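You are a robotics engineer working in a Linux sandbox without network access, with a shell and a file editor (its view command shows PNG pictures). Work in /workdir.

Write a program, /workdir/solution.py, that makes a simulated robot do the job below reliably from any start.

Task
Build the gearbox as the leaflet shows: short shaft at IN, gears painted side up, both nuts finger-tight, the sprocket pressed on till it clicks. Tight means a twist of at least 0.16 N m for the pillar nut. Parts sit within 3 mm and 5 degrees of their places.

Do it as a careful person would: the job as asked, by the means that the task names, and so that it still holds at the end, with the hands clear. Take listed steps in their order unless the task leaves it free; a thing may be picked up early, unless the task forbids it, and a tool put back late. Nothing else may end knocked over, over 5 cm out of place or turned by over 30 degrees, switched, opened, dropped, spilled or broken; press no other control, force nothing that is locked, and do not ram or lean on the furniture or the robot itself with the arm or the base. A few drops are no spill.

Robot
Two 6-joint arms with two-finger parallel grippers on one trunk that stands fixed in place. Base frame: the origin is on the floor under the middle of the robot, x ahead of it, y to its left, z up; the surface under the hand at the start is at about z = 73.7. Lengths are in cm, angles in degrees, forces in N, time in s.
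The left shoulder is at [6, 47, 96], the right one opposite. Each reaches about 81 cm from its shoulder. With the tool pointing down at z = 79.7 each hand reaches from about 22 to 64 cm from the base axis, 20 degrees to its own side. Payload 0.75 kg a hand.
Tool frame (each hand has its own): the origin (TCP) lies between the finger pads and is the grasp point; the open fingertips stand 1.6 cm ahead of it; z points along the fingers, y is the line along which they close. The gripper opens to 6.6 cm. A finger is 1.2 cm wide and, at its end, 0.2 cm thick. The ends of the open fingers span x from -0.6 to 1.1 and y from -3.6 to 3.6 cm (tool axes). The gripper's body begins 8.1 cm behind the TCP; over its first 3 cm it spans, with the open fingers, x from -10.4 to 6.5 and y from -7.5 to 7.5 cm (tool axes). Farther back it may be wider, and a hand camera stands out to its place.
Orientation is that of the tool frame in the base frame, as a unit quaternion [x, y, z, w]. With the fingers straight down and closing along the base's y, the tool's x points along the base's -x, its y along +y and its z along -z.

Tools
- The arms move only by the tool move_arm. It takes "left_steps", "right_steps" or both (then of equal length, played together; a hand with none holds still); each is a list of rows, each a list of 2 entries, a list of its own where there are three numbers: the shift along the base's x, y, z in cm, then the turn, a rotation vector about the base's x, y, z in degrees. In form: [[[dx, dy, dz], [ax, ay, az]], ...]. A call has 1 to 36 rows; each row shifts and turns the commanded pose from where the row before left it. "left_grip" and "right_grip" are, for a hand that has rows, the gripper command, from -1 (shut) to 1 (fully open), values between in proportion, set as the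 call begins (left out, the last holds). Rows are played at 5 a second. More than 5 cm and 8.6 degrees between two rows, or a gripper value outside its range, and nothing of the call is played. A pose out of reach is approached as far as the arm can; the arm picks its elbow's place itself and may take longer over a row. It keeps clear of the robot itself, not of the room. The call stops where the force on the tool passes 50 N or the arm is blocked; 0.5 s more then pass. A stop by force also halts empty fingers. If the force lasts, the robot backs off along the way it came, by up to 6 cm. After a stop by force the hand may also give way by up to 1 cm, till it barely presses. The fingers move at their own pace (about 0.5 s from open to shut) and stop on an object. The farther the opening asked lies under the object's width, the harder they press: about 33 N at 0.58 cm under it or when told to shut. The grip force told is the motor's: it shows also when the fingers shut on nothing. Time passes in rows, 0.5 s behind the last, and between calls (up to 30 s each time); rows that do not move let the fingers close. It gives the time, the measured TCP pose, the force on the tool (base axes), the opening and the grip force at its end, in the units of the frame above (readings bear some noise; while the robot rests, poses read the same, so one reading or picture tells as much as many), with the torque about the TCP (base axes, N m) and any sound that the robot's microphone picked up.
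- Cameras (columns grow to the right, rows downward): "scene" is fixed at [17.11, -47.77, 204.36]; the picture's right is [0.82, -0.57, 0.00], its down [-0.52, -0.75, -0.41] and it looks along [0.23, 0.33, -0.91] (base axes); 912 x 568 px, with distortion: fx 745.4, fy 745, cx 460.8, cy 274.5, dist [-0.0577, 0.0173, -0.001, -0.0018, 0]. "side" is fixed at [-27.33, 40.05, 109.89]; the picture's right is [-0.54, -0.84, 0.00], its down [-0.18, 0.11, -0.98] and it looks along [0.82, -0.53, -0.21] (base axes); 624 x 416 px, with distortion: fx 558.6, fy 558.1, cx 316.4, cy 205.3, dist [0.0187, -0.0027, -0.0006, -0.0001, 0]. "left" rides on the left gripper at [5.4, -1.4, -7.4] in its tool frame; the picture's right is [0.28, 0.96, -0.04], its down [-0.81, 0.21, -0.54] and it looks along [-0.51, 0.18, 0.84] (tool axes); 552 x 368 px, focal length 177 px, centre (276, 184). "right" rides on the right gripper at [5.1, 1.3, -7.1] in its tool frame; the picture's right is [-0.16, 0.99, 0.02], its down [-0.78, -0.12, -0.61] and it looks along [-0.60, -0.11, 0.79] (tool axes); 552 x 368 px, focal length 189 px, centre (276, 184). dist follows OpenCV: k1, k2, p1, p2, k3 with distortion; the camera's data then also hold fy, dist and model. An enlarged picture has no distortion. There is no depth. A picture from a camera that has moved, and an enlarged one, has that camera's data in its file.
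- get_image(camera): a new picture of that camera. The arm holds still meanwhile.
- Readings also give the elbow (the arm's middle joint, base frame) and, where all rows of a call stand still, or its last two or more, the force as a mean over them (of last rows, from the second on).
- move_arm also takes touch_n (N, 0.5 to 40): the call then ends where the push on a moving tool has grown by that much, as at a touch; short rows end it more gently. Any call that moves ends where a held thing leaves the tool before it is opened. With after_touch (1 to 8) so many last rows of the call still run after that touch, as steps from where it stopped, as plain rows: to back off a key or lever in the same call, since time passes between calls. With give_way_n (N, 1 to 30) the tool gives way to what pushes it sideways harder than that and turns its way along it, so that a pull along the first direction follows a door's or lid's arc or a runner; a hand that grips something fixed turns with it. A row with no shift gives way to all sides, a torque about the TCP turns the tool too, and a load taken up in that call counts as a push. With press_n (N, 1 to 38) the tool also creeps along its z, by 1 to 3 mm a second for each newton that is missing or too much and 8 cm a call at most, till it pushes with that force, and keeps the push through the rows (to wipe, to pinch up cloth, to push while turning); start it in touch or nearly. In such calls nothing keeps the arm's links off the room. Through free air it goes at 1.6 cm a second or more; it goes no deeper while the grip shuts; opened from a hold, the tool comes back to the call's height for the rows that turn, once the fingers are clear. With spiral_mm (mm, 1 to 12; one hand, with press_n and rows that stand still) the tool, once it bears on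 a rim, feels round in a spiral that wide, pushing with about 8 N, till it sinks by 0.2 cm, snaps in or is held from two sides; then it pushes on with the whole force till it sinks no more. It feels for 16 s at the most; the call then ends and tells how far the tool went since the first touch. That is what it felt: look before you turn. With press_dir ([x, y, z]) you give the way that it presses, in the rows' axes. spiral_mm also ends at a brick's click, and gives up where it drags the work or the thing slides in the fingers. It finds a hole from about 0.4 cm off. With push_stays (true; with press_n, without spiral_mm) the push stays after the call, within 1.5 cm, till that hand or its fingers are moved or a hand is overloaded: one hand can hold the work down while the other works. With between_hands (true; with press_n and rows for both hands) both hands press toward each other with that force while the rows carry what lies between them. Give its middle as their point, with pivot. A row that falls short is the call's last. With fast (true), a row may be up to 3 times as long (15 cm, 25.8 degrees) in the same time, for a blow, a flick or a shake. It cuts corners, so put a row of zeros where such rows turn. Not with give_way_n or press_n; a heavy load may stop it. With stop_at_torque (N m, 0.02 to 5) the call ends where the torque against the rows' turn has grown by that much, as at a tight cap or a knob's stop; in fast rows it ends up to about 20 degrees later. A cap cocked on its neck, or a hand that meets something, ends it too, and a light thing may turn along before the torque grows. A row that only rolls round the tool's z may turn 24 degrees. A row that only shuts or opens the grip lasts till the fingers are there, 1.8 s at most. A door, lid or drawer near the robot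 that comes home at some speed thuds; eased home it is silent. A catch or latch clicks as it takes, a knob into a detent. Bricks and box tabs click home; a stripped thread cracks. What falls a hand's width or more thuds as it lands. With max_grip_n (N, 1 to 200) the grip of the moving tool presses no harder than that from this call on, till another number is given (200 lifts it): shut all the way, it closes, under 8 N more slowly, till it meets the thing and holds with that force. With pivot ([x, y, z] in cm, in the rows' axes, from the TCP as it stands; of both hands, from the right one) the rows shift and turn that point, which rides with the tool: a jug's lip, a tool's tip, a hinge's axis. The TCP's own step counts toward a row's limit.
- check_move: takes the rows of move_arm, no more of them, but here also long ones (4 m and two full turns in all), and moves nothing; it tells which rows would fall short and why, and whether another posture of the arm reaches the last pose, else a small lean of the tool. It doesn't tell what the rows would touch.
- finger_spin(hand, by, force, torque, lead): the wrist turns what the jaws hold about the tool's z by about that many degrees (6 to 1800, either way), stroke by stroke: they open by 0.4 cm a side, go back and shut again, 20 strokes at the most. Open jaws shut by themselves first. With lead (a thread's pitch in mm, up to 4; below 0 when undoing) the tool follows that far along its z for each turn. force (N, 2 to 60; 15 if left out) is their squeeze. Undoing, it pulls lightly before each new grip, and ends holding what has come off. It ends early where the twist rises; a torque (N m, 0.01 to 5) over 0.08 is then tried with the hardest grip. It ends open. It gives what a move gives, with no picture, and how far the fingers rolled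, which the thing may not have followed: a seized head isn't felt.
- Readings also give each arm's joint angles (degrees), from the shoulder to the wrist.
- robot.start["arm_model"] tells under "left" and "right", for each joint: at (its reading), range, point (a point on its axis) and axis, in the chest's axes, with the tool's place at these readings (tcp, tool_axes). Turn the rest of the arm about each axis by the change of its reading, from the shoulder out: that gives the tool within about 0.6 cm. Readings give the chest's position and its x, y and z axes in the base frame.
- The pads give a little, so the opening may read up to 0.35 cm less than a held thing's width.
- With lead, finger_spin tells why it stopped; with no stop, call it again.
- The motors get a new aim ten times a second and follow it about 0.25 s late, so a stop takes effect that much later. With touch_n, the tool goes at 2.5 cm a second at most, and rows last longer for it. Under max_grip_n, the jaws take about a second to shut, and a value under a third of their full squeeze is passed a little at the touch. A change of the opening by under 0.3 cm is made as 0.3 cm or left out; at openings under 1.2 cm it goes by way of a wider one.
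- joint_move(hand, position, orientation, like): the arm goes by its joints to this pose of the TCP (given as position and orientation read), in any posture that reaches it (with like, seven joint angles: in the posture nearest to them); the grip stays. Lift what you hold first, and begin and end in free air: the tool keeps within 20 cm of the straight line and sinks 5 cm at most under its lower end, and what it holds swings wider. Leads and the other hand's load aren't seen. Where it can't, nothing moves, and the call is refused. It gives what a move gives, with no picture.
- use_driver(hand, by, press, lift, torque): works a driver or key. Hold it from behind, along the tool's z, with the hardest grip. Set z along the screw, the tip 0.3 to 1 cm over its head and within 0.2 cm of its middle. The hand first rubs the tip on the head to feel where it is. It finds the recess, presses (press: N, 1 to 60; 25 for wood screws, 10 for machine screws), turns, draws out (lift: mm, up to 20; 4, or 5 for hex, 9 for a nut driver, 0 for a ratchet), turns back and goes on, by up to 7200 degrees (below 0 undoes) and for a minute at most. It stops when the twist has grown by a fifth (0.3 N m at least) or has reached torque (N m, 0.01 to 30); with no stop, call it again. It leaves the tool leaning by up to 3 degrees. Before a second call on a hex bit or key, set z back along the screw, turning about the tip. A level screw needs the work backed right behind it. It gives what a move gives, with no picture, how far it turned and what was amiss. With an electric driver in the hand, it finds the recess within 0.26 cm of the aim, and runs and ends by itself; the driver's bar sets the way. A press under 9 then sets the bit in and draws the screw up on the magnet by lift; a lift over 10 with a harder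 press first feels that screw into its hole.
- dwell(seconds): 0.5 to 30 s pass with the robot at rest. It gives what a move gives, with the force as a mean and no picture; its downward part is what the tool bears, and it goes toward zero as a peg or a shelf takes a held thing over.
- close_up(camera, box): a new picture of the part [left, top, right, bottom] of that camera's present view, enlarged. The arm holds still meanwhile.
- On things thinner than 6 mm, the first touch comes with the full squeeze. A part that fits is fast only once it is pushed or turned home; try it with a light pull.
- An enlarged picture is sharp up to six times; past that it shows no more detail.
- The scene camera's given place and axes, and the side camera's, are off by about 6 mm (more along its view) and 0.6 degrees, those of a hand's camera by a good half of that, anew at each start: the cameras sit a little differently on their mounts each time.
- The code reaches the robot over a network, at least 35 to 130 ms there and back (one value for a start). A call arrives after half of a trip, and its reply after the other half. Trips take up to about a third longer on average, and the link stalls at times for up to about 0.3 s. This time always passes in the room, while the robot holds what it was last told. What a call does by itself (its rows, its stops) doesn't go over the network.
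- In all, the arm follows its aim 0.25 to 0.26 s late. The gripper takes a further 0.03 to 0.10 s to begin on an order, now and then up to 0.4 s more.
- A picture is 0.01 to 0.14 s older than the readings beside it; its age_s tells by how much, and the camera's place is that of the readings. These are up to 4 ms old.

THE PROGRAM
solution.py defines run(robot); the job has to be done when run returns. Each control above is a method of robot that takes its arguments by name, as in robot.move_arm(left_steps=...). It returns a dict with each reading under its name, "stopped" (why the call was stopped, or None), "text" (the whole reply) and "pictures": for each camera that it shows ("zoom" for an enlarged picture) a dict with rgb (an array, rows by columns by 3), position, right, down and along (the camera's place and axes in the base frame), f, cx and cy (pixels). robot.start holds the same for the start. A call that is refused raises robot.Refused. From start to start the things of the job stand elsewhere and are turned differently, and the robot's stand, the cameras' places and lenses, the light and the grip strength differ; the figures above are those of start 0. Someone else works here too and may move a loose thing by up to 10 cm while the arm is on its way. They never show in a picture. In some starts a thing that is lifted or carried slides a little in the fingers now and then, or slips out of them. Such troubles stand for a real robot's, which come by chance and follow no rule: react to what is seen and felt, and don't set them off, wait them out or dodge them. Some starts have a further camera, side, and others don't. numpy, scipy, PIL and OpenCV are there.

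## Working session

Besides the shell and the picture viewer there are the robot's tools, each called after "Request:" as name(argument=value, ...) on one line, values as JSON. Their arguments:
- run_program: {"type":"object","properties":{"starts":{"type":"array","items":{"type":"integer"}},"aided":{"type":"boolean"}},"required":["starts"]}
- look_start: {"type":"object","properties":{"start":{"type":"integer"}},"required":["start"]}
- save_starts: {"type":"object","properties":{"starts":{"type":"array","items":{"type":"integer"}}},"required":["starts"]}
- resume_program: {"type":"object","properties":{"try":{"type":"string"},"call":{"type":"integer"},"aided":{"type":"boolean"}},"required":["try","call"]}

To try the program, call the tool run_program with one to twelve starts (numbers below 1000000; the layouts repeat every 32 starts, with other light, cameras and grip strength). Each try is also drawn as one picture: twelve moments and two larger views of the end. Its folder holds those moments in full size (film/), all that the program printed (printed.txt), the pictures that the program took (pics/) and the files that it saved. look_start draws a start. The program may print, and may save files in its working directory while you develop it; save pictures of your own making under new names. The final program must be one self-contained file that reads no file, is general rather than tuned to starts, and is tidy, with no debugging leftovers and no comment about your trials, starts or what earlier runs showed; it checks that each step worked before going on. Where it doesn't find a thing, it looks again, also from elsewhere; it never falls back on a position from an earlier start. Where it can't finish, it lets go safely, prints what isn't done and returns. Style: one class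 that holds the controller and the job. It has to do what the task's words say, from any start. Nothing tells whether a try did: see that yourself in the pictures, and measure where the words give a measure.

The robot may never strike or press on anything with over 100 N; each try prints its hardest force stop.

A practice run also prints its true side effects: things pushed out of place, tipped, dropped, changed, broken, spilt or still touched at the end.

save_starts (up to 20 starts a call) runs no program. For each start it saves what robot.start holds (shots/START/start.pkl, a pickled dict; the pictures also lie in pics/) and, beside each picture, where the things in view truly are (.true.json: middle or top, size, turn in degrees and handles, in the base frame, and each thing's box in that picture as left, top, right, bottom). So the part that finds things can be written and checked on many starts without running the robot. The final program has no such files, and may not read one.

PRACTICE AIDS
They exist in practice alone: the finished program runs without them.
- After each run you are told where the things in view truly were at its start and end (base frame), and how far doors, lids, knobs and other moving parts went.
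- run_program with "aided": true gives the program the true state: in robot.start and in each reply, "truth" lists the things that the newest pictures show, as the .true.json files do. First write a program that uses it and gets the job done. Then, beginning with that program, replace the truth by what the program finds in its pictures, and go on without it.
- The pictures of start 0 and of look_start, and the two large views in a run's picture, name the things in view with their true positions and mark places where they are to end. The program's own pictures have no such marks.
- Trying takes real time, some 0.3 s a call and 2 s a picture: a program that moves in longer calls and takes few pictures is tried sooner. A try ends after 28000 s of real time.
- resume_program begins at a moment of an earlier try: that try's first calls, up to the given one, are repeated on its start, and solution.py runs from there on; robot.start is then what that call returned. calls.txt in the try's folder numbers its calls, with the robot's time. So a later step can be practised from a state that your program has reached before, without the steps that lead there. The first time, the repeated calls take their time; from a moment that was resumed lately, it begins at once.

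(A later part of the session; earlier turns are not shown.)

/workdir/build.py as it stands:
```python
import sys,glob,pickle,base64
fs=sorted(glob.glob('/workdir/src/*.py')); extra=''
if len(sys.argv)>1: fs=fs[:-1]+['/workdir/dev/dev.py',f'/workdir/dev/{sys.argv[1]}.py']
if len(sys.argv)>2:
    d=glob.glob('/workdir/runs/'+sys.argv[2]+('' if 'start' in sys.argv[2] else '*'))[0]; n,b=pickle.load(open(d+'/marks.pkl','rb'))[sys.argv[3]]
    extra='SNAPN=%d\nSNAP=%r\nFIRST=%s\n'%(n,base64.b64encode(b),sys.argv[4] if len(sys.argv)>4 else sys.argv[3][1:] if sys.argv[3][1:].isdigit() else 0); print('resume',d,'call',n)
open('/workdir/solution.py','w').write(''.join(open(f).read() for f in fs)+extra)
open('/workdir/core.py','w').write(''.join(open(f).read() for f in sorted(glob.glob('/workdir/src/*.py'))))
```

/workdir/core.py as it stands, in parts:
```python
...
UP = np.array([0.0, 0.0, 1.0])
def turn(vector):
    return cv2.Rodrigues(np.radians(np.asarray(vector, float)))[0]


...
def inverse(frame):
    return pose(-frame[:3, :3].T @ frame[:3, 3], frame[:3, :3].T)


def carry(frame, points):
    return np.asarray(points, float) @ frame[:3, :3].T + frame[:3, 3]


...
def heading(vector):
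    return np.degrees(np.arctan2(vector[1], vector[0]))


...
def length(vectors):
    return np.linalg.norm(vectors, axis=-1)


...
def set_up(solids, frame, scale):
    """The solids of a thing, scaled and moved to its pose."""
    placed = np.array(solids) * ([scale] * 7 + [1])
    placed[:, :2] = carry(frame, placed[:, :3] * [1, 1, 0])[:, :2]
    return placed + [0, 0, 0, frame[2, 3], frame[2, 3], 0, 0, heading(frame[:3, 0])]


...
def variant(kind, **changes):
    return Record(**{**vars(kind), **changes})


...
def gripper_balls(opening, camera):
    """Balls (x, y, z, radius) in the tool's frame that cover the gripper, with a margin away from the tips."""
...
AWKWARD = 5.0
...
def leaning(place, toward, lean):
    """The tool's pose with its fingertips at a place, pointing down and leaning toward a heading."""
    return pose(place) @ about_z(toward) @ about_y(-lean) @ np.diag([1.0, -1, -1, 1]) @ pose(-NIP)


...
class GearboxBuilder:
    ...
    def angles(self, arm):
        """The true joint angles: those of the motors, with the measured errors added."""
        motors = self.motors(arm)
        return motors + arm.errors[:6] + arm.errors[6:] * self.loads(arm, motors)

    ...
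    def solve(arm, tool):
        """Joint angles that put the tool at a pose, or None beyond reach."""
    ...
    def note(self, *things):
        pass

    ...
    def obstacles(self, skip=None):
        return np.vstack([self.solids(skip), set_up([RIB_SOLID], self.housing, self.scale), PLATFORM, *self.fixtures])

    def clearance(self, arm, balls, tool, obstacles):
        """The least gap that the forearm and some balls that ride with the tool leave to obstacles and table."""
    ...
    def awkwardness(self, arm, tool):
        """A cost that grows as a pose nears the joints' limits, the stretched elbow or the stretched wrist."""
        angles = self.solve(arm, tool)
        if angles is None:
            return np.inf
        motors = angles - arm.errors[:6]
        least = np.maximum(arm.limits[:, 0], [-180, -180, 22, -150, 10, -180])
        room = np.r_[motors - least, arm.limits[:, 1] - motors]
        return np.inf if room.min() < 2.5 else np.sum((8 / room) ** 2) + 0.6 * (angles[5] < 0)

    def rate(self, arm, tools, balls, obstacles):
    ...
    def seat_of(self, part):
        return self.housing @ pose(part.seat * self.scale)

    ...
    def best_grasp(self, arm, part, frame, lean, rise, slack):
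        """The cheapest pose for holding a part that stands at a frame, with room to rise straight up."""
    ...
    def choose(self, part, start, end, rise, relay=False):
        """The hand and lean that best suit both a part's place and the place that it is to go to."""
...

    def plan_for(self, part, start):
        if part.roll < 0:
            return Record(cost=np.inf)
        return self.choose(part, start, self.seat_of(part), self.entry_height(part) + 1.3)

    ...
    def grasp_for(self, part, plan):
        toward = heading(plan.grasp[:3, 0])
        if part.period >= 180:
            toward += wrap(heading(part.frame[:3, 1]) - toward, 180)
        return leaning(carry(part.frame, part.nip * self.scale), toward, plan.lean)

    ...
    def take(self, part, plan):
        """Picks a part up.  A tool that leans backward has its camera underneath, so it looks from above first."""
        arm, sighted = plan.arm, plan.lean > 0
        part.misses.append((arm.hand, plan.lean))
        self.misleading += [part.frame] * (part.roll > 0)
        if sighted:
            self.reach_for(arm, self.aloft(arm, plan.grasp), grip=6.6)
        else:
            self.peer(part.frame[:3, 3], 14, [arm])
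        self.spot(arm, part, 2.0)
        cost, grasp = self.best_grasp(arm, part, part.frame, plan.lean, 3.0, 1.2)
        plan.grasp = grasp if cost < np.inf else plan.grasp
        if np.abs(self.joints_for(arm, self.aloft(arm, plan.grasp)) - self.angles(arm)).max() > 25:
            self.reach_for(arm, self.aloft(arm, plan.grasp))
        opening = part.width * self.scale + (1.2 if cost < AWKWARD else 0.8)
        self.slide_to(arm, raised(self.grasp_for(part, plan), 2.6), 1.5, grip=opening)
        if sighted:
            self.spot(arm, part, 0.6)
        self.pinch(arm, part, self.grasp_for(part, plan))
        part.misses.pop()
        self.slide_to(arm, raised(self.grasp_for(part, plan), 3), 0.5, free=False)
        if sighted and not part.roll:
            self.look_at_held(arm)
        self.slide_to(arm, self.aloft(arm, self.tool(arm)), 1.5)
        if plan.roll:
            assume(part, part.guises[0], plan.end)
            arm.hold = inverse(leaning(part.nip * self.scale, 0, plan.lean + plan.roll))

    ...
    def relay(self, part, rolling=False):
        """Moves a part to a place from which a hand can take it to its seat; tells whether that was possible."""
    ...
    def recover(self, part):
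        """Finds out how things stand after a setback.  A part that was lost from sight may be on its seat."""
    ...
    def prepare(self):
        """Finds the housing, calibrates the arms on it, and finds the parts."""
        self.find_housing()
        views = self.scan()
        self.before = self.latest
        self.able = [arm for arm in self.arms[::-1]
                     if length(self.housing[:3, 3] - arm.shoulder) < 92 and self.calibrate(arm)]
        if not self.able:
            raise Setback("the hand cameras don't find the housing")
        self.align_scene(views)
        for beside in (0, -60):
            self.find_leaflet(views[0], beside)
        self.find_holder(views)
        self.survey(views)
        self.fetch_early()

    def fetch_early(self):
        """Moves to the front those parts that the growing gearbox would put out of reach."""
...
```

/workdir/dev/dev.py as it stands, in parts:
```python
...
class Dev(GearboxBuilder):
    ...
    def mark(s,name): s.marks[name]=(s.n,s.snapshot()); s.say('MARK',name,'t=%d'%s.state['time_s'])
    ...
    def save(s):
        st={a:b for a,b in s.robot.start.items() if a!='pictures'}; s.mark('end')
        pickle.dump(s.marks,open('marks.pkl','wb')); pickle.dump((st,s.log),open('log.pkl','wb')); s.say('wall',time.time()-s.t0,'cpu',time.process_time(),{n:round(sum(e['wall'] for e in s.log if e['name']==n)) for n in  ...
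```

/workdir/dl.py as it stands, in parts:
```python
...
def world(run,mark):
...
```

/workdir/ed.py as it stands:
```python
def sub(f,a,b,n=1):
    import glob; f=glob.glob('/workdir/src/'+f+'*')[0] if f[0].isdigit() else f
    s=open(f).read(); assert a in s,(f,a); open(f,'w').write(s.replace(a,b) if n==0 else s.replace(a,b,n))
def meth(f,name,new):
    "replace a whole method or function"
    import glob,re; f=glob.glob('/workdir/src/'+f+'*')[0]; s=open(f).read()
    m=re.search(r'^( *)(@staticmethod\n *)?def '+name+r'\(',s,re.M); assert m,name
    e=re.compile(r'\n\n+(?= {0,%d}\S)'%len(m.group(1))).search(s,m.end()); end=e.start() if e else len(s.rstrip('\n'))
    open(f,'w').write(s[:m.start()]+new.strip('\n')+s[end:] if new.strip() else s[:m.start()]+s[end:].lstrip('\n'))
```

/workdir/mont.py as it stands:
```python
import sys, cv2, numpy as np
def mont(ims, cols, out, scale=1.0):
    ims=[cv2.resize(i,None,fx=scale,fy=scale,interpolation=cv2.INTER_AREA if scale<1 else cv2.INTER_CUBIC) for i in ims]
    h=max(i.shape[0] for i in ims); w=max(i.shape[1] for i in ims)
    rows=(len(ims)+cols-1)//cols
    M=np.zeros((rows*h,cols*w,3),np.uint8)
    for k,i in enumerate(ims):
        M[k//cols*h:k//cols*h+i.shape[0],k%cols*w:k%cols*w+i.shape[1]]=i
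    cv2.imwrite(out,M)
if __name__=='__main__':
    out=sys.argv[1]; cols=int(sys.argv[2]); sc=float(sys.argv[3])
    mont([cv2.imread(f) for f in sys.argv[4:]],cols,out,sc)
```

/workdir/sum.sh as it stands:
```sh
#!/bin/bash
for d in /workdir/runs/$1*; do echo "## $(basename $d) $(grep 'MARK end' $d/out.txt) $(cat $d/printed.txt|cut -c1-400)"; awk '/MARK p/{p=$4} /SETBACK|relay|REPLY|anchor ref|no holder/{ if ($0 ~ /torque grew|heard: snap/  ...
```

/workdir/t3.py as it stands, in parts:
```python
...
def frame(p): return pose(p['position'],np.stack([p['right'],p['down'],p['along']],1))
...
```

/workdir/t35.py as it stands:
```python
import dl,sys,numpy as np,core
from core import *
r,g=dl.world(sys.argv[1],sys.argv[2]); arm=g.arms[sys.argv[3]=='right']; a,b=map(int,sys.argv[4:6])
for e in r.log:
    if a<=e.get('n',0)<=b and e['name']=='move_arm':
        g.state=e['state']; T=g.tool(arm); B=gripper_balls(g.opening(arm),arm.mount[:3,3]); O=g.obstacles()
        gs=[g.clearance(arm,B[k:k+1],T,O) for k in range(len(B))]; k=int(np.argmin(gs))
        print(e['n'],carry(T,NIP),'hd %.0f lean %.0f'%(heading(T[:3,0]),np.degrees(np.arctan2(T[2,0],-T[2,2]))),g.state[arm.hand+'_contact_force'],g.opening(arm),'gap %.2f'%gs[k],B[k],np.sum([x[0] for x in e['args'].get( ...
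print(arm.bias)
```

Request:
run_program(starts=[9,12,14,15,16,17,18,19], aided=true)

```text
start 9: the program ran to its end; ended at 1349 s after 758 calls; force stops 0; side effects: none; picture: runs/026_start9/film.png
truly, at the start (base frame, cm): short shaft middle [57.3, 17.7, 78.5], turned -97.0 degrees; long shaft middle [56.7, 12.5, 79.3], turned -97.0 degrees; small red gear middle [34.1, 20.9, 74.8], turned 55.0 degrees; large red gear middle [35.5, -18.7, 74.8], turned -30.0 degrees; large yellow gear middle [42.0, -29.1, 74.8], turned -121.0 degrees; small yellow gear middle [36.8, -7.0, 74.8], turned 102.0 degrees; small blue gear middle [40.4, 9.0, 74.8], turned 91.0 degrees; large blue gear middle [48.8, 11.5, 74.8], turned 99.0 degrees; ball bearing middle [58.4, -26.4, 74.8], turned -95.0 degrees; ball bearing middle [41.3, 3.8, 74.8], turned 79.0 degrees; bearing plate middle [57.7, -6.8, 74.8], turned 79.0 degrees; pillar nut middle [49.6, -15.4, 74.8], turned -49.0 degrees; pillar nut middle [29.7, 15.8, 74.8], turned 68.0 degrees; chain sprocket middle [45.0, -17.5, 74.9], turned 128.0 degrees; oil pipe middle [28.2, -39.9, 77.8], turned -97.0 degrees; tappet bucket middle [37.1, -40.3, 75.6], turned -117.0 degrees
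truly, at the end (base frame, cm): short shaft middle [48.1, -0.4, 79.1], turned -130.0 degrees; long shaft middle [47.6, -4.4, 79.9], turned -104.0 degrees; small red gear middle [48.1, -0.4, 78.1], turned 95.0 degrees; large red gear middle [47.6, -4.4, 78.1], turned -81.0 degrees; large yellow gear middle [48.1, -0.4, 79.5], turned 40.0 degrees; small yellow gear middle [47.6, -4.4, 79.5], turned 91.0 degrees; small blue gear middle [48.1, -0.4, 80.8], turned 106.0 degrees; large blue gear middle [47.6, -4.4, 80.8], turned 104.0 degrees; ball bearing middle [48.1, -0.4, 82.1], turned -95.0 degrees; ball bearing middle [47.6, -4.4, 82.1], turned 153.0 degrees; bearing plate middle [47.8, -2.4, 82.6], turned 83.0 degrees; pillar nut middle [47.0, -9.3, 83.8], turned -162.0 degrees; pillar nut middle [48.7, 4.5, 83.8], turned 2.0 degrees; chain sprocket middle [47.6, -4.4, 84.0], turned 105.0 degrees; oil pipe middle [28.2, -39.9, 77.8], turned -97.0 degrees; tappet bucket middle [32.7, -45.6, 75.6], turned -110.0 degrees

start 12: the program ran to its end; ended at 1395 s after 746 calls; force stops 0; side effects: none; picture: runs/026_start12/film.png
truly, at the start (base frame, cm): short shaft middle [47.4, 36.5, 78.2], turned -83.0 degrees; long shaft middle [48.1, 31.3, 78.9], turned -83.0 degrees; small red gear middle [26.2, 4.1, 74.5], turned -88.0 degrees; large red gear middle [33.5, 4.0, 74.5], turned -53.0 degrees; large yellow gear middle [36.0, -16.1, 74.5], turned -147.0 degrees; small yellow gear middle [29.4, -4.5, 74.5], turned -20.0 degrees; small blue gear middle [34.9, 12.1, 74.5], turned -102.0 degrees; large blue gear middle [31.9, 24.3, 74.5], turned 161.0 degrees; ball bearing middle [48.8, 23.9, 74.4], turned 34.0 degrees; ball bearing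 middle [53.7, -12.7, 74.4], turned -159.0 degrees; bearing plate middle [25.4, 25.3, 74.4], turned -91.0 degrees; pillar nut middle [50.3, -7.3, 74.5], turned -88.0 degrees; pillar nut middle [52.6, 7.7, 74.5], turned 65.0 degrees; chain sprocket middle [35.2, 36.5, 74.5], turned -129.0 degrees; oil pipe middle [33.5, -26.5, 77.1], turned -83.0 degrees; tappet bucket middle [46.0, -22.5, 75.2], turned -98.0 degrees
truly, at the end (base frame, cm): short shaft middle [42.9, 16.7, 78.7], turned -137.0 degrees; long shaft middle [43.4, 12.7, 79.5], turned -81.0 degrees; small red gear middle [43.0, 16.7, 77.8], turned 18.0 degrees; large red gear middle [43.5, 12.7, 77.8], turned -53.0 degrees; large yellow gear middle [42.9, 16.7, 79.1], turned 127.0 degrees; small yellow gear middle [43.4, 12.8, 79.1], turned 5.0 degrees; small blue gear middle [42.9, 16.7, 80.4], turned -106.0 degrees; large blue gear middle [43.5, 12.7, 80.4], turned -168.0 degrees; ball bearing middle [42.9, 16.6, 81.7], turned 49.0 degrees; ball bearing middle [43.4, 12.7, 81.7], turned -74.0 degrees; bearing plate middle [43.2, 14.7, 82.2], turned -82.0 degrees; pillar nut middle [44.1, 7.8, 83.4], turned 169.0 degrees; pillar nut middle [42.3, 21.6, 83.4], turned -59.0 degrees; chain sprocket middle [43.4, 12.7, 83.6], turned -93.0 degrees; camshaft middle [34.9, -45.5, 77.1], turned -83.0 degrees; oil pipe middle [33.5, -26.5, 77.1], turned -83.0 degrees

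start 14: the program ran to its end; ended at 1699 s after 911 calls; force stops 0; side effects: none; picture: runs/026_start14/film.png
truly, at the start (base frame, cm): short shaft middle [63.6, 21.9, 78.7], turned -102.0 degrees; long shaft middle [62.4, 16.6, 79.5], turned -102.0 degrees; small red gear middle [52.6, 16.8, 74.9], turned -54.0 degrees; large red gear middle [44.7, -13.8, 74.9], turned 50.0 degrees; large yellow gear middle [49.7, -23.6, 74.9], turned -132.0 degrees; small yellow gear middle [59.2, -7.6, 74.9], turned -23.0 degrees; small blue gear middle [49.8, 25.0, 74.9], turned -107.0 degrees; large blue gear middle [30.6, -10.8, 74.9], turned 123.0 degrees; ball bearing middle [55.8, -30.1, 74.9], turned -77.0 degrees; ball bearing middle [42.3, -1.7, 74.9], turned -22.0 degrees; bearing plate middle [34.6, 6.3, 74.8], turned -108.0 degrees; pillar nut middle [36.3, 27.0, 74.9], turned 52.0 degrees; pillar nut middle [59.3, 4.7, 74.9], turned 33.0 degrees; chain sprocket middle [44.8, 10.1, 75.0], turned -118.0 degrees; oil pipe middle [29.2, -32.9, 77.7], turned -102.0 degrees; tappet bucket middle [38.3, -30.1, 75.6], turned -76.0 degrees
truly, at the end (base frame, cm): short shaft middle [52.7, 4.6, 79.3], turned -135.0 degrees; long shaft middle [51.8, 0.6, 80.1], turned -117.0 degrees; small red gear middle [52.7, 4.6, 78.3], turned -64.0 degrees; large red gear middle [51.8, 0.6, 78.3], turned 0.0 degrees; large yellow gear middle [52.7, 4.6, 79.7], turned -38.0 degrees; small yellow gear middle [51.8, 0.7, 79.7], turned -4.0 degrees; small blue gear middle [52.7, 4.6, 81.0], turned -104.0 degrees; large blue gear middle [51.8, 0.7, 81.0], turned 58.0 degrees; ball bearing middle [51.8, 0.6, 82.3], turned 48.0 degrees; ball bearing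 middle [52.7, 4.6, 82.4], turned -18.0 degrees; bearing plate middle [52.2, 2.6, 82.9], turned -102.0 degrees; pillar nut middle [53.8, 9.6, 84.2], turned -2.0 degrees; pillar nut middle [59.3, 4.7, 74.9], turned 33.0 degrees; chain sprocket middle [44.8, 10.1, 75.0], turned -118.0 degrees; oil pipe middle [29.2, -32.9, 77.7], turned -102.0 degrees; tappet bucket middle [34.2, -37.2, 75.6], turned -72.0 degrees
Stopped, as the nut is out of reach. Not done: nut, sprocket.

start 15: the program ran to its end; ended at 1320 s after 752 calls; force stops 0; side effects: none; picture: runs/026_start15/film.png
truly, at the start (base frame, cm): short shaft middle [53.6, 4.8, 77.9], turned -89.0 degrees; long shaft middle [53.5, 10.3, 78.7], turned -89.0 degrees; small red gear middle [37.6, -13.6, 74.0], turned 18.0 degrees; large red gear middle [40.9, -38.2, 74.0], turned -65.0 degrees; large yellow gear middle [56.5, -3.6, 74.0], turned 2.0 degrees; small yellow gear middle [36.6, -30.8, 74.0], turned -45.0 degrees; small blue gear middle [32.0, -21.5, 74.0], turned 60.0 degrees; large blue gear middle [42.7, 2.6, 74.0], turned -92.0 degrees; ball bearing middle [31.9, 10.7, 74.0], turned 147.0 degrees; ball bearing middle [57.5, -31.3, 74.0], turned -16.0 degrees; bearing plate middle [28.4, -9.1, 73.9], turned 109.0 degrees; pillar nut middle [56.1, -20.7, 74.0], turned -22.0 degrees; pillar nut middle [42.2, 9.5, 74.0], turned -157.0 degrees; chain sprocket middle [44.1, -29.0, 74.1], turned 80.0 degrees; oil pipe middle [33.1, -51.1, 76.8], turned -89.0 degrees; tappet bucket middle [45.3, -46.4, 74.7], turned -84.0 degrees
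truly, at the end (base frame, cm): short shaft middle [47.0, -9.1, 78.5], turned -53.0 degrees; long shaft middle [47.1, -13.2, 79.2], turned -78.0 degrees; small red gear middle [47.0, -9.1, 77.5], turned 17.0 degrees; large red gear middle [47.1, -13.2, 77.5], turned -166.0 degrees; large yellow gear middle [47.0, -9.1, 78.8], turned 62.0 degrees; small yellow gear middle [47.1, -13.2, 78.8], turned -96.0 degrees; small blue gear middle [47.0, -9.0, 80.2], turned 9.0 degrees; large blue gear middle [47.1, -13.2, 80.2], turned -66.0 degrees; ball bearing middle [47.1, -13.2, 81.6], turned 152.0 degrees; ball bearing middle [47.0, -9.0, 81.6], turned 19.0 degrees; bearing plate middle [47.1, -11.1, 82.1], turned 91.0 degrees; pillar nut middle [46.9, -3.9, 83.4], turned 154.0 degrees; pillar nut middle [47.2, -18.4, 83.4], turned 32.0 degrees; chain sprocket middle [47.1, -13.2, 83.6], turned 33.0 degrees; oil pipe middle [33.1, -51.1, 76.8], turned -89.0 degrees; tappet bucket middle [45.3, -46.4, 74.7], turned -84.0 degrees

start 16: the program ran to its end; ended at 1432 s after 826 calls; force stops 0; side effects: none; picture: runs/026_start16/film.png
truly, at the start (base frame, cm): short shaft middle [58.0, 10.9, 77.9], turned -85.0 degrees; long shaft middle [57.5, 16.4, 78.7], turned -85.0 degrees; small red gear middle [36.2, -32.5, 74.0], turned 84.0 degrees; large red gear middle [51.2, 21.0, 74.0], turned 101.0 degrees; large yellow gear middle [61.3, -3.6, 74.0], turned 111.0 degrees; small yellow gear middle [44.1, 9.0, 74.0], turned -66.0 degrees; small blue gear middle [34.1, 14.7, 74.0], turned -99.0 degrees; large blue gear middle [50.8, -23.5, 74.0], turned 17.0 degrees; ball bearing middle [56.6, -25.2, 74.0], turned -1.0 degrees; ball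 bearing middle [31.6, 3.3, 74.0], turned 76.0 degrees; bearing plate middle [38.1, -2.0, 73.9], turned -82.0 degrees; pillar nut middle [49.8, -35.8, 74.0], turned 164.0 degrees; pillar nut middle [66.3, -28.5, 74.0], turned -156.0 degrees; chain sprocket middle [38.9, -17.8, 74.1], turned 65.0 degrees
truly, at the end (base frame, cm): short shaft middle [52.3, -3.3, 78.5], turned -70.0 degrees; long shaft middle [52.6, -7.4, 79.3], turned -78.0 degrees; small red gear middle [52.3, -3.4, 77.5], turned -10.0 degrees; large red gear middle [52.6, -7.5, 77.5], turned 130.0 degrees; large yellow gear middle [52.2, -3.3, 78.9], turned -173.0 degrees; small yellow gear middle [52.6, -7.4, 78.9], turned -48.0 degrees; small blue gear middle [52.2, -3.3, 80.2], turned -43.0 degrees; large blue gear middle [52.6, -7.4, 80.2], turned -68.0 degrees; ball bearing middle [52.6, -7.4, 81.6], turned 26.0 degrees; ball bearing middle [52.3, -3.3, 81.6], turned 66.0 degrees; bearing plate middle [52.4, -5.3, 82.2], turned -85.0 degrees; pillar nut middle [53.1, -12.7, 83.4], turned -139.0 degrees; pillar nut middle [51.8, 1.9, 83.4], turned 150.0 degrees; chain sprocket middle [52.6, -7.4, 83.6], turned 20.0 degrees; oil pipe middle [41.0, -46.1, 76.7], turned -85.0 degrees; tappet bucket middle [45.7, -40.2, 74.7], turned -54.0 degrees

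start 17: the program ran to its end; ended at 1556 s after 912 calls; force stops 0; side effects: none; picture: runs/026_start17/film.png
truly, at the start (base frame, cm): short shaft middle [56.3, 34.4, 78.1], turned -83.0 degrees; long shaft middle [56.9, 28.8, 78.9], turned -83.0 degrees; small red gear middle [58.8, -0.4, 74.2], turned -142.0 degrees; large red gear middle [33.6, 6.1, 74.2], turned 167.0 degrees; large yellow gear middle [60.4, 10.7, 74.2], turned -109.0 degrees; small yellow gear middle [44.9, -14.3, 74.2], turned -4.0 degrees; small blue gear middle [61.1, 35.5, 74.2], turned 162.0 degrees; large blue gear middle [43.4, -1.1, 74.2], turned -46.0 degrees; ball bearing middle [50.3, 33.4, 74.1], turned 63.0 degrees; ball bearing middle [48.9, -19.1, 74.1], turned 38.0 degrees; bearing plate middle [40.0, 13.3, 74.1], turned -74.0 degrees; pillar nut middle [36.6, 26.3, 74.2], turned 147.0 degrees; pillar nut middle [49.4, 24.8, 74.2], turned -37.0 degrees; chain sprocket middle [46.0, 30.3, 74.2], turned 51.0 degrees; oil pipe middle [41.3, -28.6, 77.1], turned -83.0 degrees; tappet bucket middle [52.6, -24.9, 74.7], turned -103.0 degrees
truly, at the end (base frame, cm): short shaft middle [51.5, 14.5, 78.7], turned -90.0 degrees; long shaft middle [52.0, 10.4, 79.5], turned -90.0 degrees; small red gear middle [51.6, 14.5, 77.7], turned -81.0 degrees; large red gear middle [52.0, 10.4, 77.7], turned -132.0 degrees; large yellow gear middle [51.5, 14.5, 79.1], turned 168.0 degrees; small yellow gear middle [52.0, 10.3, 79.1], turned 39.0 degrees; small blue gear middle [51.5, 14.5, 80.5], turned 73.0 degrees; large blue gear middle [52.0, 10.4, 80.5], turned -44.0 degrees; ball bearing middle [51.5, 14.5, 81.8], turned 48.0 degrees; ball bearing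 middle [52.0, 10.4, 81.8], turned -154.0 degrees; bearing plate middle [51.7, 12.5, 82.4], turned -84.0 degrees; pillar nut middle [50.9, 19.8, 83.7], turned 120.0 degrees; pillar nut middle [52.6, 5.1, 83.7], turned -85.0 degrees; chain sprocket middle [52.0, 10.4, 83.9], turned 78.0 degrees; camshaft middle [42.5, -47.6, 76.8], turned -83.0 degrees; oil pipe middle [41.3, -28.6, 77.1], turned -83.0 degrees

start 18: the program ran to its end; ended at 1405 s after 855 calls; force stops 0; side effects: none; picture: runs/026_start18/film.png
truly, at the start (base frame, cm): short shaft middle [63.2, 19.5, 78.0], turned -101.0 degrees; long shaft middle [62.2, 14.4, 78.7], turned -101.0 degrees; small red gear middle [36.9, 21.9, 74.3], turned -55.0 degrees; large red gear middle [49.9, 22.2, 74.3], turned 98.0 degrees; large yellow gear middle [39.3, -25.7, 74.3], turned 49.0 degrees; small yellow gear middle [43.1, -14.7, 74.3], turned 161.0 degrees; small blue gear middle [36.2, -9.4, 74.3], turned -85.0 degrees; large blue gear middle [59.2, -11.7, 74.3], turned 102.0 degrees; ball bearing middle [33.5, -18.1, 74.3], turned 144.0 degrees; ball bearing middle [34.2, 9.4, 74.3], turned -89.0 degrees; bearing plate middle [42.6, 8.1, 74.2], turned -95.0 degrees; pillar nut middle [32.9, 0.9, 74.3], turned 27.0 degrees; pillar nut middle [43.3, 21.8, 74.3], turned 3.0 degrees; chain sprocket middle [46.0, -24.9, 74.4], turned -154.0 degrees; oil pipe middle [29.9, -35.7, 76.8], turned -101.0 degrees; tappet bucket middle [42.2, -32.6, 75.0], turned -101.0 degrees
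truly, at the end (base frame, cm): short shaft middle [52.6, 2.1, 78.6], turned -131.0 degrees; long shaft middle [51.9, -1.8, 79.3], turned -117.0 degrees; small red gear middle [52.7, 2.1, 77.6], turned 49.0 degrees; large red gear middle [51.9, -1.8, 77.6], turned 116.0 degrees; large yellow gear middle [52.6, 2.1, 78.9], turned -96.0 degrees; small yellow gear middle [51.9, -1.8, 78.9], turned 105.0 degrees; small blue gear middle [52.6, 2.1, 80.2], turned -140.0 degrees; large blue gear middle [51.9, -1.8, 80.2], turned 116.0 degrees; ball bearing middle [51.9, -1.8, 81.5], turned 83.0 degrees; ball bearing middle [52.6, 2.1, 81.5], turned -35.0 degrees; bearing plate middle [52.3, 0.2, 82.0], turned -101.0 degrees; pillar nut middle [50.9, -6.6, 83.2], turned -174.0 degrees; pillar nut middle [53.6, 6.9, 83.2], turned -125.0 degrees; chain sprocket middle [51.9, -1.8, 83.4], turned 74.0 degrees; oil pipe middle [29.9, -35.7, 76.8], turned -101.0 degrees; tappet bucket middle [33.8, -39.7, 75.0], turned -115.0 degrees

start 19: the program ran to its end; ended at 1483 s after 815 calls; force stops 0; side effects: none; picture: runs/026_start19/film.png
truly, at the start (base frame, cm): short shaft middle [56.4, 12.3, 77.9], turned -85.0 degrees; long shaft middle [55.9, 17.7, 78.6], turned -85.0 degrees; small red gear middle [51.0, -26.1, 74.1], turned -86.0 degrees; large red gear middle [34.2, -20.1, 74.1], turned 134.0 degrees; large yellow gear middle [36.6, 14.2, 74.1], turned -20.0 degrees; small yellow gear middle [35.3, -13.6, 74.1], turned 54.0 degrees; small blue gear middle [43.6, -9.4, 74.1], turned -161.0 degrees; large blue gear middle [41.3, 4.3, 74.1], turned 112.0 degrees; ball bearing middle [63.5, 24.0, 74.0], turned 97.0 degrees; ball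 bearing middle [60.3, -12.6, 74.0], turned -109.0 degrees; bearing plate middle [33.0, 0.8, 74.0], turned -68.0 degrees; pillar nut middle [31.1, 12.1, 74.1], turned 130.0 degrees; pillar nut middle [55.1, -27.8, 74.1], turned 78.0 degrees; chain sprocket middle [37.3, -34.3, 74.1], turned -60.0 degrees; oil pipe middle [39.0, -44.7, 76.8], turned -85.0 degrees; tappet bucket middle [42.9, -39.0, 74.8], turned -130.0 degrees
truly, at the end (base frame, cm): short shaft middle [50.5, -2.0, 78.4], turned -80.0 degrees; long shaft middle [50.9, -6.1, 79.2], turned -77.0 degrees; small red gear middle [50.5, -2.0, 77.5], turned 43.0 degrees; large red gear middle [50.8, -6.1, 77.5], turned 79.0 degrees; large yellow gear middle [50.5, -2.0, 78.8], turned 30.0 degrees; small yellow gear middle [50.9, -6.0, 78.8], turned 13.0 degrees; small blue gear middle [50.6, -2.0, 80.2], turned -76.0 degrees; large blue gear middle [50.9, -6.1, 80.2], turned 122.0 degrees; ball bearing middle [50.5, -2.0, 81.5], turned 81.0 degrees; ball bearing middle [50.9, -6.1, 81.5], turned -44.0 degrees; bearing plate middle [50.7, -4.0, 82.0], turned -85.0 degrees; pillar nut middle [50.1, 3.1, 83.3], turned 58.0 degrees; pillar nut middle [51.3, -11.2, 83.3], turned 44.0 degrees; chain sprocket middle [50.9, -6.1, 83.5], turned 117.0 degrees; oil pipe middle [39.0, -44.7, 76.8], turned -85.0 degrees; tappet bucket middle [45.3, -46.1, 74.8], turned -70.0 degrees
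```

```bash
cd /workdir; ./sum.sh 026 14; grep -h "^[0-9]* p[0-9]* wall" runs/026*/out.txt | cut -c1-120
```

```text
## 026_start12 746 p268 MARK end t=1394 
   p4 178 p94 relay large yellow gear right 24 0 1.0 [33.78  1.18 73.8 ]
   p6 266 p128 SETBACK the fingers missed the small blue gear
   p9 396 p185 relay bearing right 17 0 1.8 [26.36  0.19 73.77]
## 026_start14 911 p413 MARK end t=1699 Stopped, as the nut is out of reach. Not done: nut, sprocket.
    70 p46 relay nut left -25 0 55.4 [31.07 -4.87 74.06]
    76 p48 SETBACK the fingers don't get down beside the nut
   p12 663 p225 SETBACK the nut is out of reach
   p12 687 p242 SETBACK the nut is out of reach
   p12 709 p259 SETBACK the nut is out of reach
   p12 731 p276 SETBACK the nut is out of reach
   p12 753 p293 SETBACK the nut is out of reach
   p12 775 p310 SETBACK the nut is out of reach
   p12 797 p327 SETBACK the nut is out of reach
   p12 819 p344 SETBACK the nut is out of reach
   p12 841 p361 SETBACK the nut is out of reach
   p12 863 p378 SETBACK the nut is out of reach
   p12 885 p395 SETBACK the nut is out of reach
   p12 907 p412 SETBACK the nut is out of reach
## 026_start15 752 p260 MARK end t=1320 
   p4 198 p95 relay large yellow gear right 24 0 11.1 [33.64  0.59 73.12]
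   p7 301 p137 relay large blue gear left 30 0 1.0 [33.63  0.57 73.12]
   p7 308 p141 SETBACK the large blue gear is not where it was
## 026_start16 826 p258 MARK end t=1432 
    70 p46 relay large yellow gear right 35 0 21.7 [ 34.71 -25.08  73.24]
   p7 310 p140 SETBACK the large blue gear is not where it was
## 026_start17 912 p290 MARK end t=1555 
    70 p45 relay large yellow gear left 24 0 7.8 [34.09 -1.6  73.75]
   p2 146 p75 relay small red gear right 40 0 4.9 [37.38 -7.39 73.58]
   p3 213 p99 REPLY stopped in row 6 (left hand): the held thing left the tool []
   p5 295 p141 relay small yellow gear right 30 0 0.9 [33.92  1.27 73.59]
   p9 436 p195 relay bearing right 30 0 1.5 [33.92  1.27 73.58]
   p9 469 p205 SETBACK the bearing is not where it was
## 026_start18 855 p234 MARK end t=1404 
## 026_start19 815 p248 MARK end t=1482 
   p11 510 p203 SETBACK the fingers missed the nut
   p12 674 p211 relay nut right 30 0 9.7 [30.9   0.39 73.38]
## 026_start9 758 p246 MARK end t=1349 
   p4 198 p99 SETBACK the large yellow gear is not where it was
746 p268 wall 1630.77 cpu 167.29 {'move_arm': 1245, 'get_image': 63, 'joint_move': 4, 'close_up': 59}
911 p413 wall 1949.60 cpu 402.25 {'joint_move': 3, 'move_arm': 1247, 'close_up': 148, 'get_image': 61}
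752 p260 wall 1530.52 cpu 145.37 {'move_arm': 1181, 'joint_move': 3, 'close_up': 62, 'get_image': 60}
826 p258 wall 1609.53 cpu 143.54 {'get_image': 59, 'close_up': 61, 'joint_move': 4, 'move_arm': 1254}
912 p290 wall 1717.22 cpu 176.29 {'move_arm': 1299, 'close_up': 76, 'joint_move': 4, 'get_image': 67}
855 p234 wall 1565.87 cpu 108.08 {'get_image': 58, 'joint_move': 3, 'move_arm': 1258, 'close_up': 51}
815 p248 wall 1579.21 cpu 136.48 {'joint_move': 5, 'move_arm': 1225, 'close_up': 61, 'get_image': 67}
758 p246 wall 1535.74 cpu 135.17 {'get_image': 58, 'close_up': 57, 'move_arm': 1190, 'joint_move': 3}
```

```bash
cd /workdir && python3 t35.py runs/026_start14 safe76 left 71 77; grep -B4 -A30 "missed" runs/026_start12/out.txt runs/026_start19/out.txt | grep -E "missed|at grasp|gripped|found (nut|small blue)|spot" | cut -c10-160 | head -24
```

```text
71 [57.61  7.64 88.04] hd -60 lean 32 [-11.1, 7.2, 0.5] 6.6 gap 4.86 [-0.36  3.34  1.13  0.03] [ -3.89 -15.34  -2.93] [ 32.  44.  59.  21.  49. 141.]
74 [59.22  5.21 87.55] hd 154 lean -25 [1.7, -1.3, 2.1] 6.6 gap 5.00 [  0.   0. -13.   4.] [ 1.06 -3.34 -0.33] [40. 60. 26. -4. 68. 12.]
75 [59.    5.16 77.57] hd 153 lean -25 [0.4, 0.3, 2.9] 2.22 gap 0.64 [ 1.6   3.11 -6.8   1.6 ] [  0.17   0.12 -10.64] [40. 64. 38. -5. 53. 14.]
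76 [59.37  4.93 75.76] hd 153 lean -26 [-14.8, 12.9, 9.3] 2.22 gap -0.24 [ 1.81  0.9  -9.2   1.7 ] [ 0.4  -0.11 -2.23] [40. 66. 37. -5. 51. 14.]
77 [59.33  4.99 87.48] hd 153 lean -26 [-13.1, 10.4, -2.1] 2.22 gap 5.00 [  0.   0. -13.   4.] [-0.19 -0.08 12.8 ] [40. 60. 27. -4. 67. 12.]
[ 0.06 -0.04 -0.09 -0.07  0.19  0.07]
start12/out.txt-263 p128 spot small blue gear 0 0.96 0.99 108 [35.4  11.95 73.76] [ 0.03 -0.06  0.03]
start12/out.txt-265 p128 at grasp [-0.06  0.05 -0.02] [-0.12  0.   -0.07  0.2   0.01 -0.47]
start12/out.txt-266 p128 gripped 0.00 3.27
start12/out.txt:266 p128 SETBACK the fingers missed the small blue gear
start12/out.txt-286 p143 found small blue gear 0 0.97 TRUE [-0.5  0.2  0.1] y-102 t0
start12/out.txt-286 p143 found nut 0 0.96 TRUE [-0.4  0.1  0.1] y65 t0
start12/out.txt-286 p143 found nut 0 0.94 TRUE [-0.5  0.1  0.1] y-88 t0
start12/out.txt-289 p145 spot small blue gear 0 0.97 1.00 108 [34.59 18.88 73.83] [0.02 0.09 0.04]
start12/out.txt-289 p145 spot small blue gear -118 0.33 0.73 111 [34.6  18.88 73.63] [ 0.03  0.1  -0.17]
start12/out.txt-289 p145 spot small blue gear 90 0.53 0.45 40 [34.64 19.07 73.81] [0.07 0.28 0.02]
start12/out.txt-292 p147 spot small blue gear 0 0.97 1.00 108 [34.55 18.9  73.8 ] [-0.04  0.03 -0.03]
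start12/out.txt-297 p149 spot small blue gear 0 0.91 0.94 108 [34.55 18.86 73.78] [ 0.   -0.04 -0.02]
start12/out.txt-299 p149 at grasp [-0.08  0.07 -0.08] [-0.03 -0.04 -0.12 -0.63  0.01  0.48]
start12/out.txt-300 p149 gripped 3.11 3.27
start19/out.txt:510 p203 SETBACK the fingers missed the nut
```

```bash
cd /workdir && grep -B7 -A12 "missed" runs/026_start19/out.txt | grep -Ev "housing|learn|travel" | cut -c1-150; cat > t39.py <<'E'
import dl,sys,numpy as np,core
from core import *
r,g=dl.world('runs/026_start14','safe76'); arm=g.arms[0]; p=max(g.parts[11:13],key=lambda p:p.frame[0,3]); print(p.frame[:3,3],g.scale,arm.errors[:3]); O=g.obstacles(p)
B=gripper_balls(2.2,arm.mount[:3,3])
for nip in (.7,1.0):
  for lean in (-26,-25,-24,-23,-22,-21,22,23,24):
    o=[]
    for h in range(0,360,3):
        T=leaning(carry(p.frame,UP*nip),h,lean); a=g.solve(arm,T)
        if a is None: continue
        m=a-arm.errors[:6]
        if m[1]<69.6 and abs(m[5])<172: o.append((round(g.clearance(arm,B,T,O),2),h,m.round(1).tolist()))
    print(nip,lean,max(o,default=None))
E
python3 t39.py
```

```text
492 p203 stroke 0.61 [0.02 0.03 0.03] 1.18 TRUE [0.4 0.  0.6] y-33 t0
493 p203 swung 60 False [-0.   -0.01  0.03] 1.18 0.10 33.10 TRUE [0.4 0.  0.6] y-93 t0
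497 p203 stroke 0.59 [-0.06  0.09  0.13] 1.18 TRUE [0.4 0.  0.6] y-93 t0
498 p203 swung 60 False [-0.05  0.03  0.11] 1.18 0.07 32.90 TRUE [0.4 0.  0.5] y-152 t0
502 p203 stroke 0.57 [ 0.02  0.02 -0.04] 1.18 TRUE [0.4 0.  0.5] y-153 t0
503 p203 swung 60 False [-0.03 -0.01 -0.03] 1.18 0.11 32.50 TRUE [0.4 0.  0.5] y148 t0
510 p203 stroke 0.55 [ 0.1  -0.26  0.97] 0.00 TRUE [0.4 0.  0.5] y148 t0
510 p203 SETBACK the fingers missed the nut
510 p203 MARK safe510 t=848
516 p205 seen nut 0.87 95 [0.   0.05 0.58] TRUE [ 0.4 -0.  -0. ] y148 t0
516 p205 MARK t11 t=859
516 p205 strokes left -12 60.00 0.58
525 p207 stroke 0.58 [-0.05  0.03 -0.1 ] 1.18 TRUE [0.4 0.  0.6] y147 t0
526 p207 swung 60 False [-0.06  0.07 -0.1 ] 1.18 0.08 33.00 TRUE [0.4 0.  0.6] y87 t0
[59.1   5.15 74.1 ] 0.973071950905156 [0.14 0.07 0.47]
0.7 -26 (np.float64(-0.64), 153, [39.9, 65.9, 40.0, -5.5, 47.6, 14.5])
0.7 -25 (np.float64(-0.52), 153, [39.8, 67.0, 37.5, -4.9, 50.1, 13.9])
0.7 -24 (np.float64(-0.39), 153, [39.7, 68.2, 34.6, -4.4, 52.6, 13.4])
0.7 -23 (np.float64(-0.36), 150, [39.2, 69.3, 32.1, -2.4, 54.6, 8.9])
0.7 -22 None
0.7 -21 None
0.7 22 (np.float64(-0.5), 333, [39.7, 69.2, 32.4, -3.6, 55.7, -167.2])
0.7 23 (np.float64(-0.63), 333, [39.7, 67.8, 35.6, -4.1, 53.0, -166.7])
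0.7 24 (np.float64(-0.74), 333, [39.8, 66.6, 38.3, -4.6, 50.5, -166.2])
1.0 -26 (np.float64(-0.64), 153, [39.9, 65.5, 40.1, -5.5, 47.9, 14.5])
1.0 -25 (np.float64(-0.52), 153, [39.8, 66.7, 37.5, -4.9, 50.3, 13.9])
1.0 -24 (np.float64(-0.39), 153, [39.7, 67.9, 34.6, -4.4, 52.9, 13.4])
1.0 -23 (np.float64(-0.26), 153, [39.6, 69.4, 31.3, -3.9, 55.6, 12.9])
1.0 -22 None
1.0 -21 None
1.0 22 (np.float64(-0.5), 333, [39.7, 68.9, 32.5, -3.6, 56.0, -167.2])
1.0 23 (np.float64(-0.63), 333, [39.7, 67.5, 35.6, -4.1, 53.3, -166.7])
1.0 24 (np.float64(-0.74), 333, [39.8, 66.3, 38.4, -4.6, 50.8, -166.2])
```

```bash
cd /workdir && cat > e4.py <<'E'
from ed import *
sub('50','''        return np.inf if room.min() < 2.5 else np.sum((8 / room) ** 2) + 0.6 * (angles[5] < 0)
''','''        if room.min() < 0.4 or np.delete(room, 7).min() < 2.5:
            return np.inf
        return np.sum((8 / np.maximum(room, 2.3 + 0.08 * room)) ** 2) + 0.6 * (angles[5] < 0)
''')
sub('50','''the stretched elbow or the stretched wrist."""''','''the stretched elbow or the stretched wrist.  Only the
        shoulder, which sags that way by itself, may come close to its limit."""''')
sub('50','''    def plan_for(''','''    def refine(self, part, plan):
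        """Fits a plan to where the part was seen.  In a tight place it also tries other leans, and a grip that is
        higher up or farther out.  Gives the cost of the grasp."""
        outward = turn([0, 0, heading(carry(inverse(part.frame), plan.arm.shoulder))]) @ [-1, 0, 1]
        options = [Record(cost=np.inf, lean=plan.lean, nip=part.nip, grasp=plan.grasp)]
        for nip in part.nip + np.array([0 * UP, 0.3 * UP, 0.3 * outward]):
            for lean in plan.lean + np.array([0, -1, 1, -2, 2, -3, 3, -4, 4]):
                if min(option.cost for option in options) > 2 * AWKWARD:
                    cost, grasp = self.best_grasp(plan.arm, variant(part, nip=nip), part.frame, lean, 3.0, 0.8)
                    options.append(Record(cost=cost + 8 * length(nip - part.nip), lean=lean, nip=nip, grasp=grasp))
        best = min(options, key=lambda option: option.cost)
        self.note("refine", len(options), best.cost, best.lean, best.nip)
        plan.lean, plan.nip, plan.grasp = best.lean, best.nip, best.grasp
        return best.cost

    def plan_for(''')
sub('50','''        """Fits a plan to where the part was seen.  In a tight place it also tries other leans, and a grip that is
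        higher up or farther out.  Gives the cost of the grasp."""''','''        """Fits a plan to where the part was seen.  In a tight place it also tries narrower fingers, other leans, and
        a grip that is higher up or farther out."""''')
meth('50','refine','''
    def refine(self, part, plan):
        """Fits a plan to where the part was seen.  In a tight place it also tries narrower fingers, other leans, and
        a grip that is higher up or farther out."""
        outward = turn([0, 0, heading(carry(inverse(part.frame), plan.arm.shoulder))]) @ [-1, 0, 1]
        trials = [(plan.lean, 0 * UP, 1.2)] + [(plan.lean + change, 0.3 * offset, 0.8) for offset in (0 * UP, UP, outward)
                                               for change in (0, -1, 1, -2, 2, -3, 3, -4, 4)]
        plan.cost, plan.nip, plan.slack = np.inf, part.nip, 0.8
        for lean, offset, slack in trials:
            cost, grasp = self.best_grasp(plan.arm, variant(part, nip=part.nip + offset), part.frame, lean, 3.0, slack)
            cost += 12 * length(offset)
            if cost < plan.cost:
                vars(plan).update(cost=cost, lean=lean, nip=part.nip + offset, slack=slack, grasp=grasp)
            if plan.cost < AWKWARD:
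                break
        self.note("refine", plan.cost, plan.lean, plan.nip, plan.slack)
''')
sub('60','carry(part.frame, part.nip * self.scale), toward, plan.lean)','carry(part.frame, plan.nip * self.scale), toward, plan.lean)')
sub('60','''        cost, grasp = self.best_grasp(arm, part, part.frame, plan.lean, 3.0, 1.2)
        plan.grasp = grasp if cost < np.inf else plan.grasp
''','''        self.refine(part, plan)
''')
sub('60','''        opening = part.width * self.scale + (1.2 if cost < AWKWARD else 0.8)
''','')
sub('60','grip=opening)','grip=part.width * self.scale + plan.slack)')
meth('70','fetch_early','''
    def gets_shut_in(self, part):
        """Whether the gearbox, as it will stand at a part's turn, makes that part much harder to reach."""
        if part.shape == "shaft" or part.frame is None or length((part.frame - self.housing)[:2, 3]) > 16:
            return False
        earlier = self.parts[:[each is part for each in self.parts].index(True)]
        self.fixtures.append(np.vstack([set_up(each.solids, self.seat_of(each), self.scale) for each in earlier]))
        excess = self.choose(part, part.frame, part.frame, 3.0, relay=True).cost - 2 * AWKWARD
        self.fixtures.pop()
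        return excess > 0 and excess > self.choose(part, part.frame, part.frame, 3.0, relay=True).cost

    def bring_forward(self, part):
        """Moves a part to the front if the growing gearbox would shut it in."""
        for _ in range(4):
            try:
                if self.gets_shut_in(part):
                    self.relay(part)
                return
            except (Setback, self.robot.Refused) as setback:
                self.note("SETBACK", setback)
                self.recover(part)
''')
sub('70','''        self.fetch_early()
''','''        for part in self.parts:
            self.bring_forward(part)
''')
E
python3 e4.py && cat > dev/prep.py <<'E'
def run(robot):
    x=Dev(robot)
    try:
        x.prepare(); x.mark('p0')
    except Exception: traceback.print_exc()
    x.save()
E
python3 build.py prep
```

```text
(no output)
```

Request:
run_program(starts=[14,46], aided=true)

```text
start 14: the program ran to its end; ended at 199 s after 90 calls; force stops 0; side effects: none; picture: runs/027_start14/film.png
truly, at the start (base frame, cm): short shaft middle [63.6, 21.9, 78.7], turned -102.0 degrees; long shaft middle [62.4, 16.6, 79.5], turned -102.0 degrees; small red gear middle [52.6, 16.8, 74.9], turned -54.0 degrees; large red gear middle [44.7, -13.8, 74.9], turned 50.0 degrees; large yellow gear middle [49.7, -23.6, 74.9], turned -132.0 degrees; small yellow gear middle [59.2, -7.6, 74.9], turned -23.0 degrees; small blue gear middle [49.8, 25.0, 74.9], turned -107.0 degrees; large blue gear middle [30.6, -10.8, 74.9], turned 123.0 degrees; ball bearing middle [55.8, -30.1, 74.9], turned -77.0 degrees; ball bearing middle [42.3, -1.7, 74.9], turned -22.0 degrees; bearing plate middle [34.6, 6.3, 74.8], turned -108.0 degrees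; pillar nut middle [36.3, 27.0, 74.9], turned 52.0 degrees; pillar nut middle [59.3, 4.7, 74.9], turned 33.0 degrees; chain sprocket middle [44.8, 10.1, 75.0], turned -118.0 degrees; oil pipe middle [29.2, -32.9, 77.7], turned -102.0 degrees; tappet bucket middle [38.3, -30.1, 75.6], turned -76.0 degrees
truly, at the end (base frame, cm): short shaft middle [63.6, 21.9, 78.7], turned -102.0 degrees; long shaft middle [62.4, 16.6, 79.5], turned -102.0 degrees; small red gear middle [52.6, 16.8, 74.9], turned -54.0 degrees; large red gear middle [44.7, -13.8, 74.9], turned 50.0 degrees; large yellow gear middle [49.7, -23.6, 74.9], turned -132.0 degrees; small yellow gear middle [59.2, -7.6, 74.9], turned -23.0 degrees; small blue gear middle [49.8, 25.0, 74.9], turned -107.0 degrees; large blue gear middle [30.6, -10.8, 74.9], turned 123.0 degrees; ball bearing middle [55.8, -30.1, 74.9], turned -77.0 degrees; ball bearing middle [42.3, -1.7, 74.9], turned -22.0 degrees; bearing plate middle [34.6, 6.3, 74.8], turned -108.0 degrees; pillar nut middle [36.3, 27.0, 74.9], turned 52.0 degrees; pillar nut middle [31.4, -5.3, 74.9], turned 43.0 degrees; chain sprocket middle [44.8, 10.1, 75.0], turned -118.0 degrees; tappet bucket middle [38.3, -30.1, 75.6], turned -76.0 degrees; oil pipe middle [29.2, -32.9, 77.7], turned -102.0 degrees

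start 46: the program ran to its end; ended at 199 s after 91 calls; force stops 0; side effects: none; picture: runs/027_start46/film.png
truly, at the start (base frame, cm): short shaft middle [63.6, 21.9, 78.7], turned -102.0 degrees; long shaft middle [62.4, 16.6, 79.5], turned -102.0 degrees; small red gear middle [52.6, 16.8, 74.9], turned -54.0 degrees; large red gear middle [44.7, -13.8, 74.9], turned 50.0 degrees; large yellow gear middle [49.7, -23.6, 74.9], turned -132.0 degrees; small yellow gear middle [59.2, -7.6, 74.9], turned -23.0 degrees; small blue gear middle [49.8, 25.0, 74.9], turned -107.0 degrees; large blue gear middle [30.6, -10.8, 74.9], turned 123.0 degrees; ball bearing middle [55.8, -30.1, 74.9], turned -77.0 degrees; ball bearing middle [42.3, -1.7, 74.9], turned -22.0 degrees; bearing plate middle [34.6, 6.3, 74.8], turned -108.0 degrees; pillar nut middle [36.3, 27.0, 74.9], turned 52.0 degrees; pillar nut middle [59.3, 4.7, 74.9], turned 33.0 degrees; chain sprocket middle [44.8, 10.1, 75.0], turned -118.0 degrees; oil pipe middle [29.2, -32.9, 77.7], turned -102.0 degrees; tappet bucket middle [38.3, -30.1, 75.6], turned -76.0 degrees
truly, at the end (base frame, cm): short shaft middle [63.6, 21.9, 78.7], turned -102.0 degrees; long shaft middle [62.4, 16.6, 79.5], turned -102.0 degrees; small red gear middle [52.6, 16.8, 74.9], turned -54.0 degrees; large red gear middle [44.7, -13.8, 74.9], turned 50.0 degrees; large yellow gear middle [49.7, -23.6, 74.9], turned -132.0 degrees; small yellow gear middle [59.2, -7.6, 74.9], turned -23.0 degrees; small blue gear middle [49.8, 25.0, 74.9], turned -107.0 degrees; large blue gear middle [30.6, -10.8, 74.9], turned 123.0 degrees; ball bearing middle [55.8, -30.1, 74.9], turned -77.0 degrees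; ball bearing middle [42.3, -1.7, 74.9], turned -22.0 degrees; bearing plate middle [34.6, 6.3, 74.8], turned -108.0 degrees; pillar nut middle [36.3, 27.0, 74.9], turned 52.0 degrees; pillar nut middle [31.7, -5.0, 74.9], turned 46.0 degrees; chain sprocket middle [44.8, 10.1, 75.0], turned -118.0 degrees; tappet bucket middle [38.3, -30.1, 75.6], turned -76.0 degrees; oil pipe middle [29.2, -32.9, 77.7], turned -102.0 degrees
```

```bash
cd /workdir && grep -hE "refine|at grasp|gripped|SETBACK" runs/027*/out.txt; python3 build.py topple
```

```text
73 p48 refine 23.75 -24 [ 0.27 -0.13  1.  ] 0.80
80 p48 at grasp [ 0.13 -0.01  0.1 ] [-0.   -0.33  0.05  0.05  0.04 -0.07]
81 p48 gripped 1.32 1.46
74 p49 refine 23.29 -24 [ 0.27 -0.13  1.  ] 0.80
83 p49 at grasp [ 0.02 -0.14  0.27] [ 0.11 -0.18 -0.22 -0.21 -0.81  0.28]
84 p49 gripped 1.32 1.46
```

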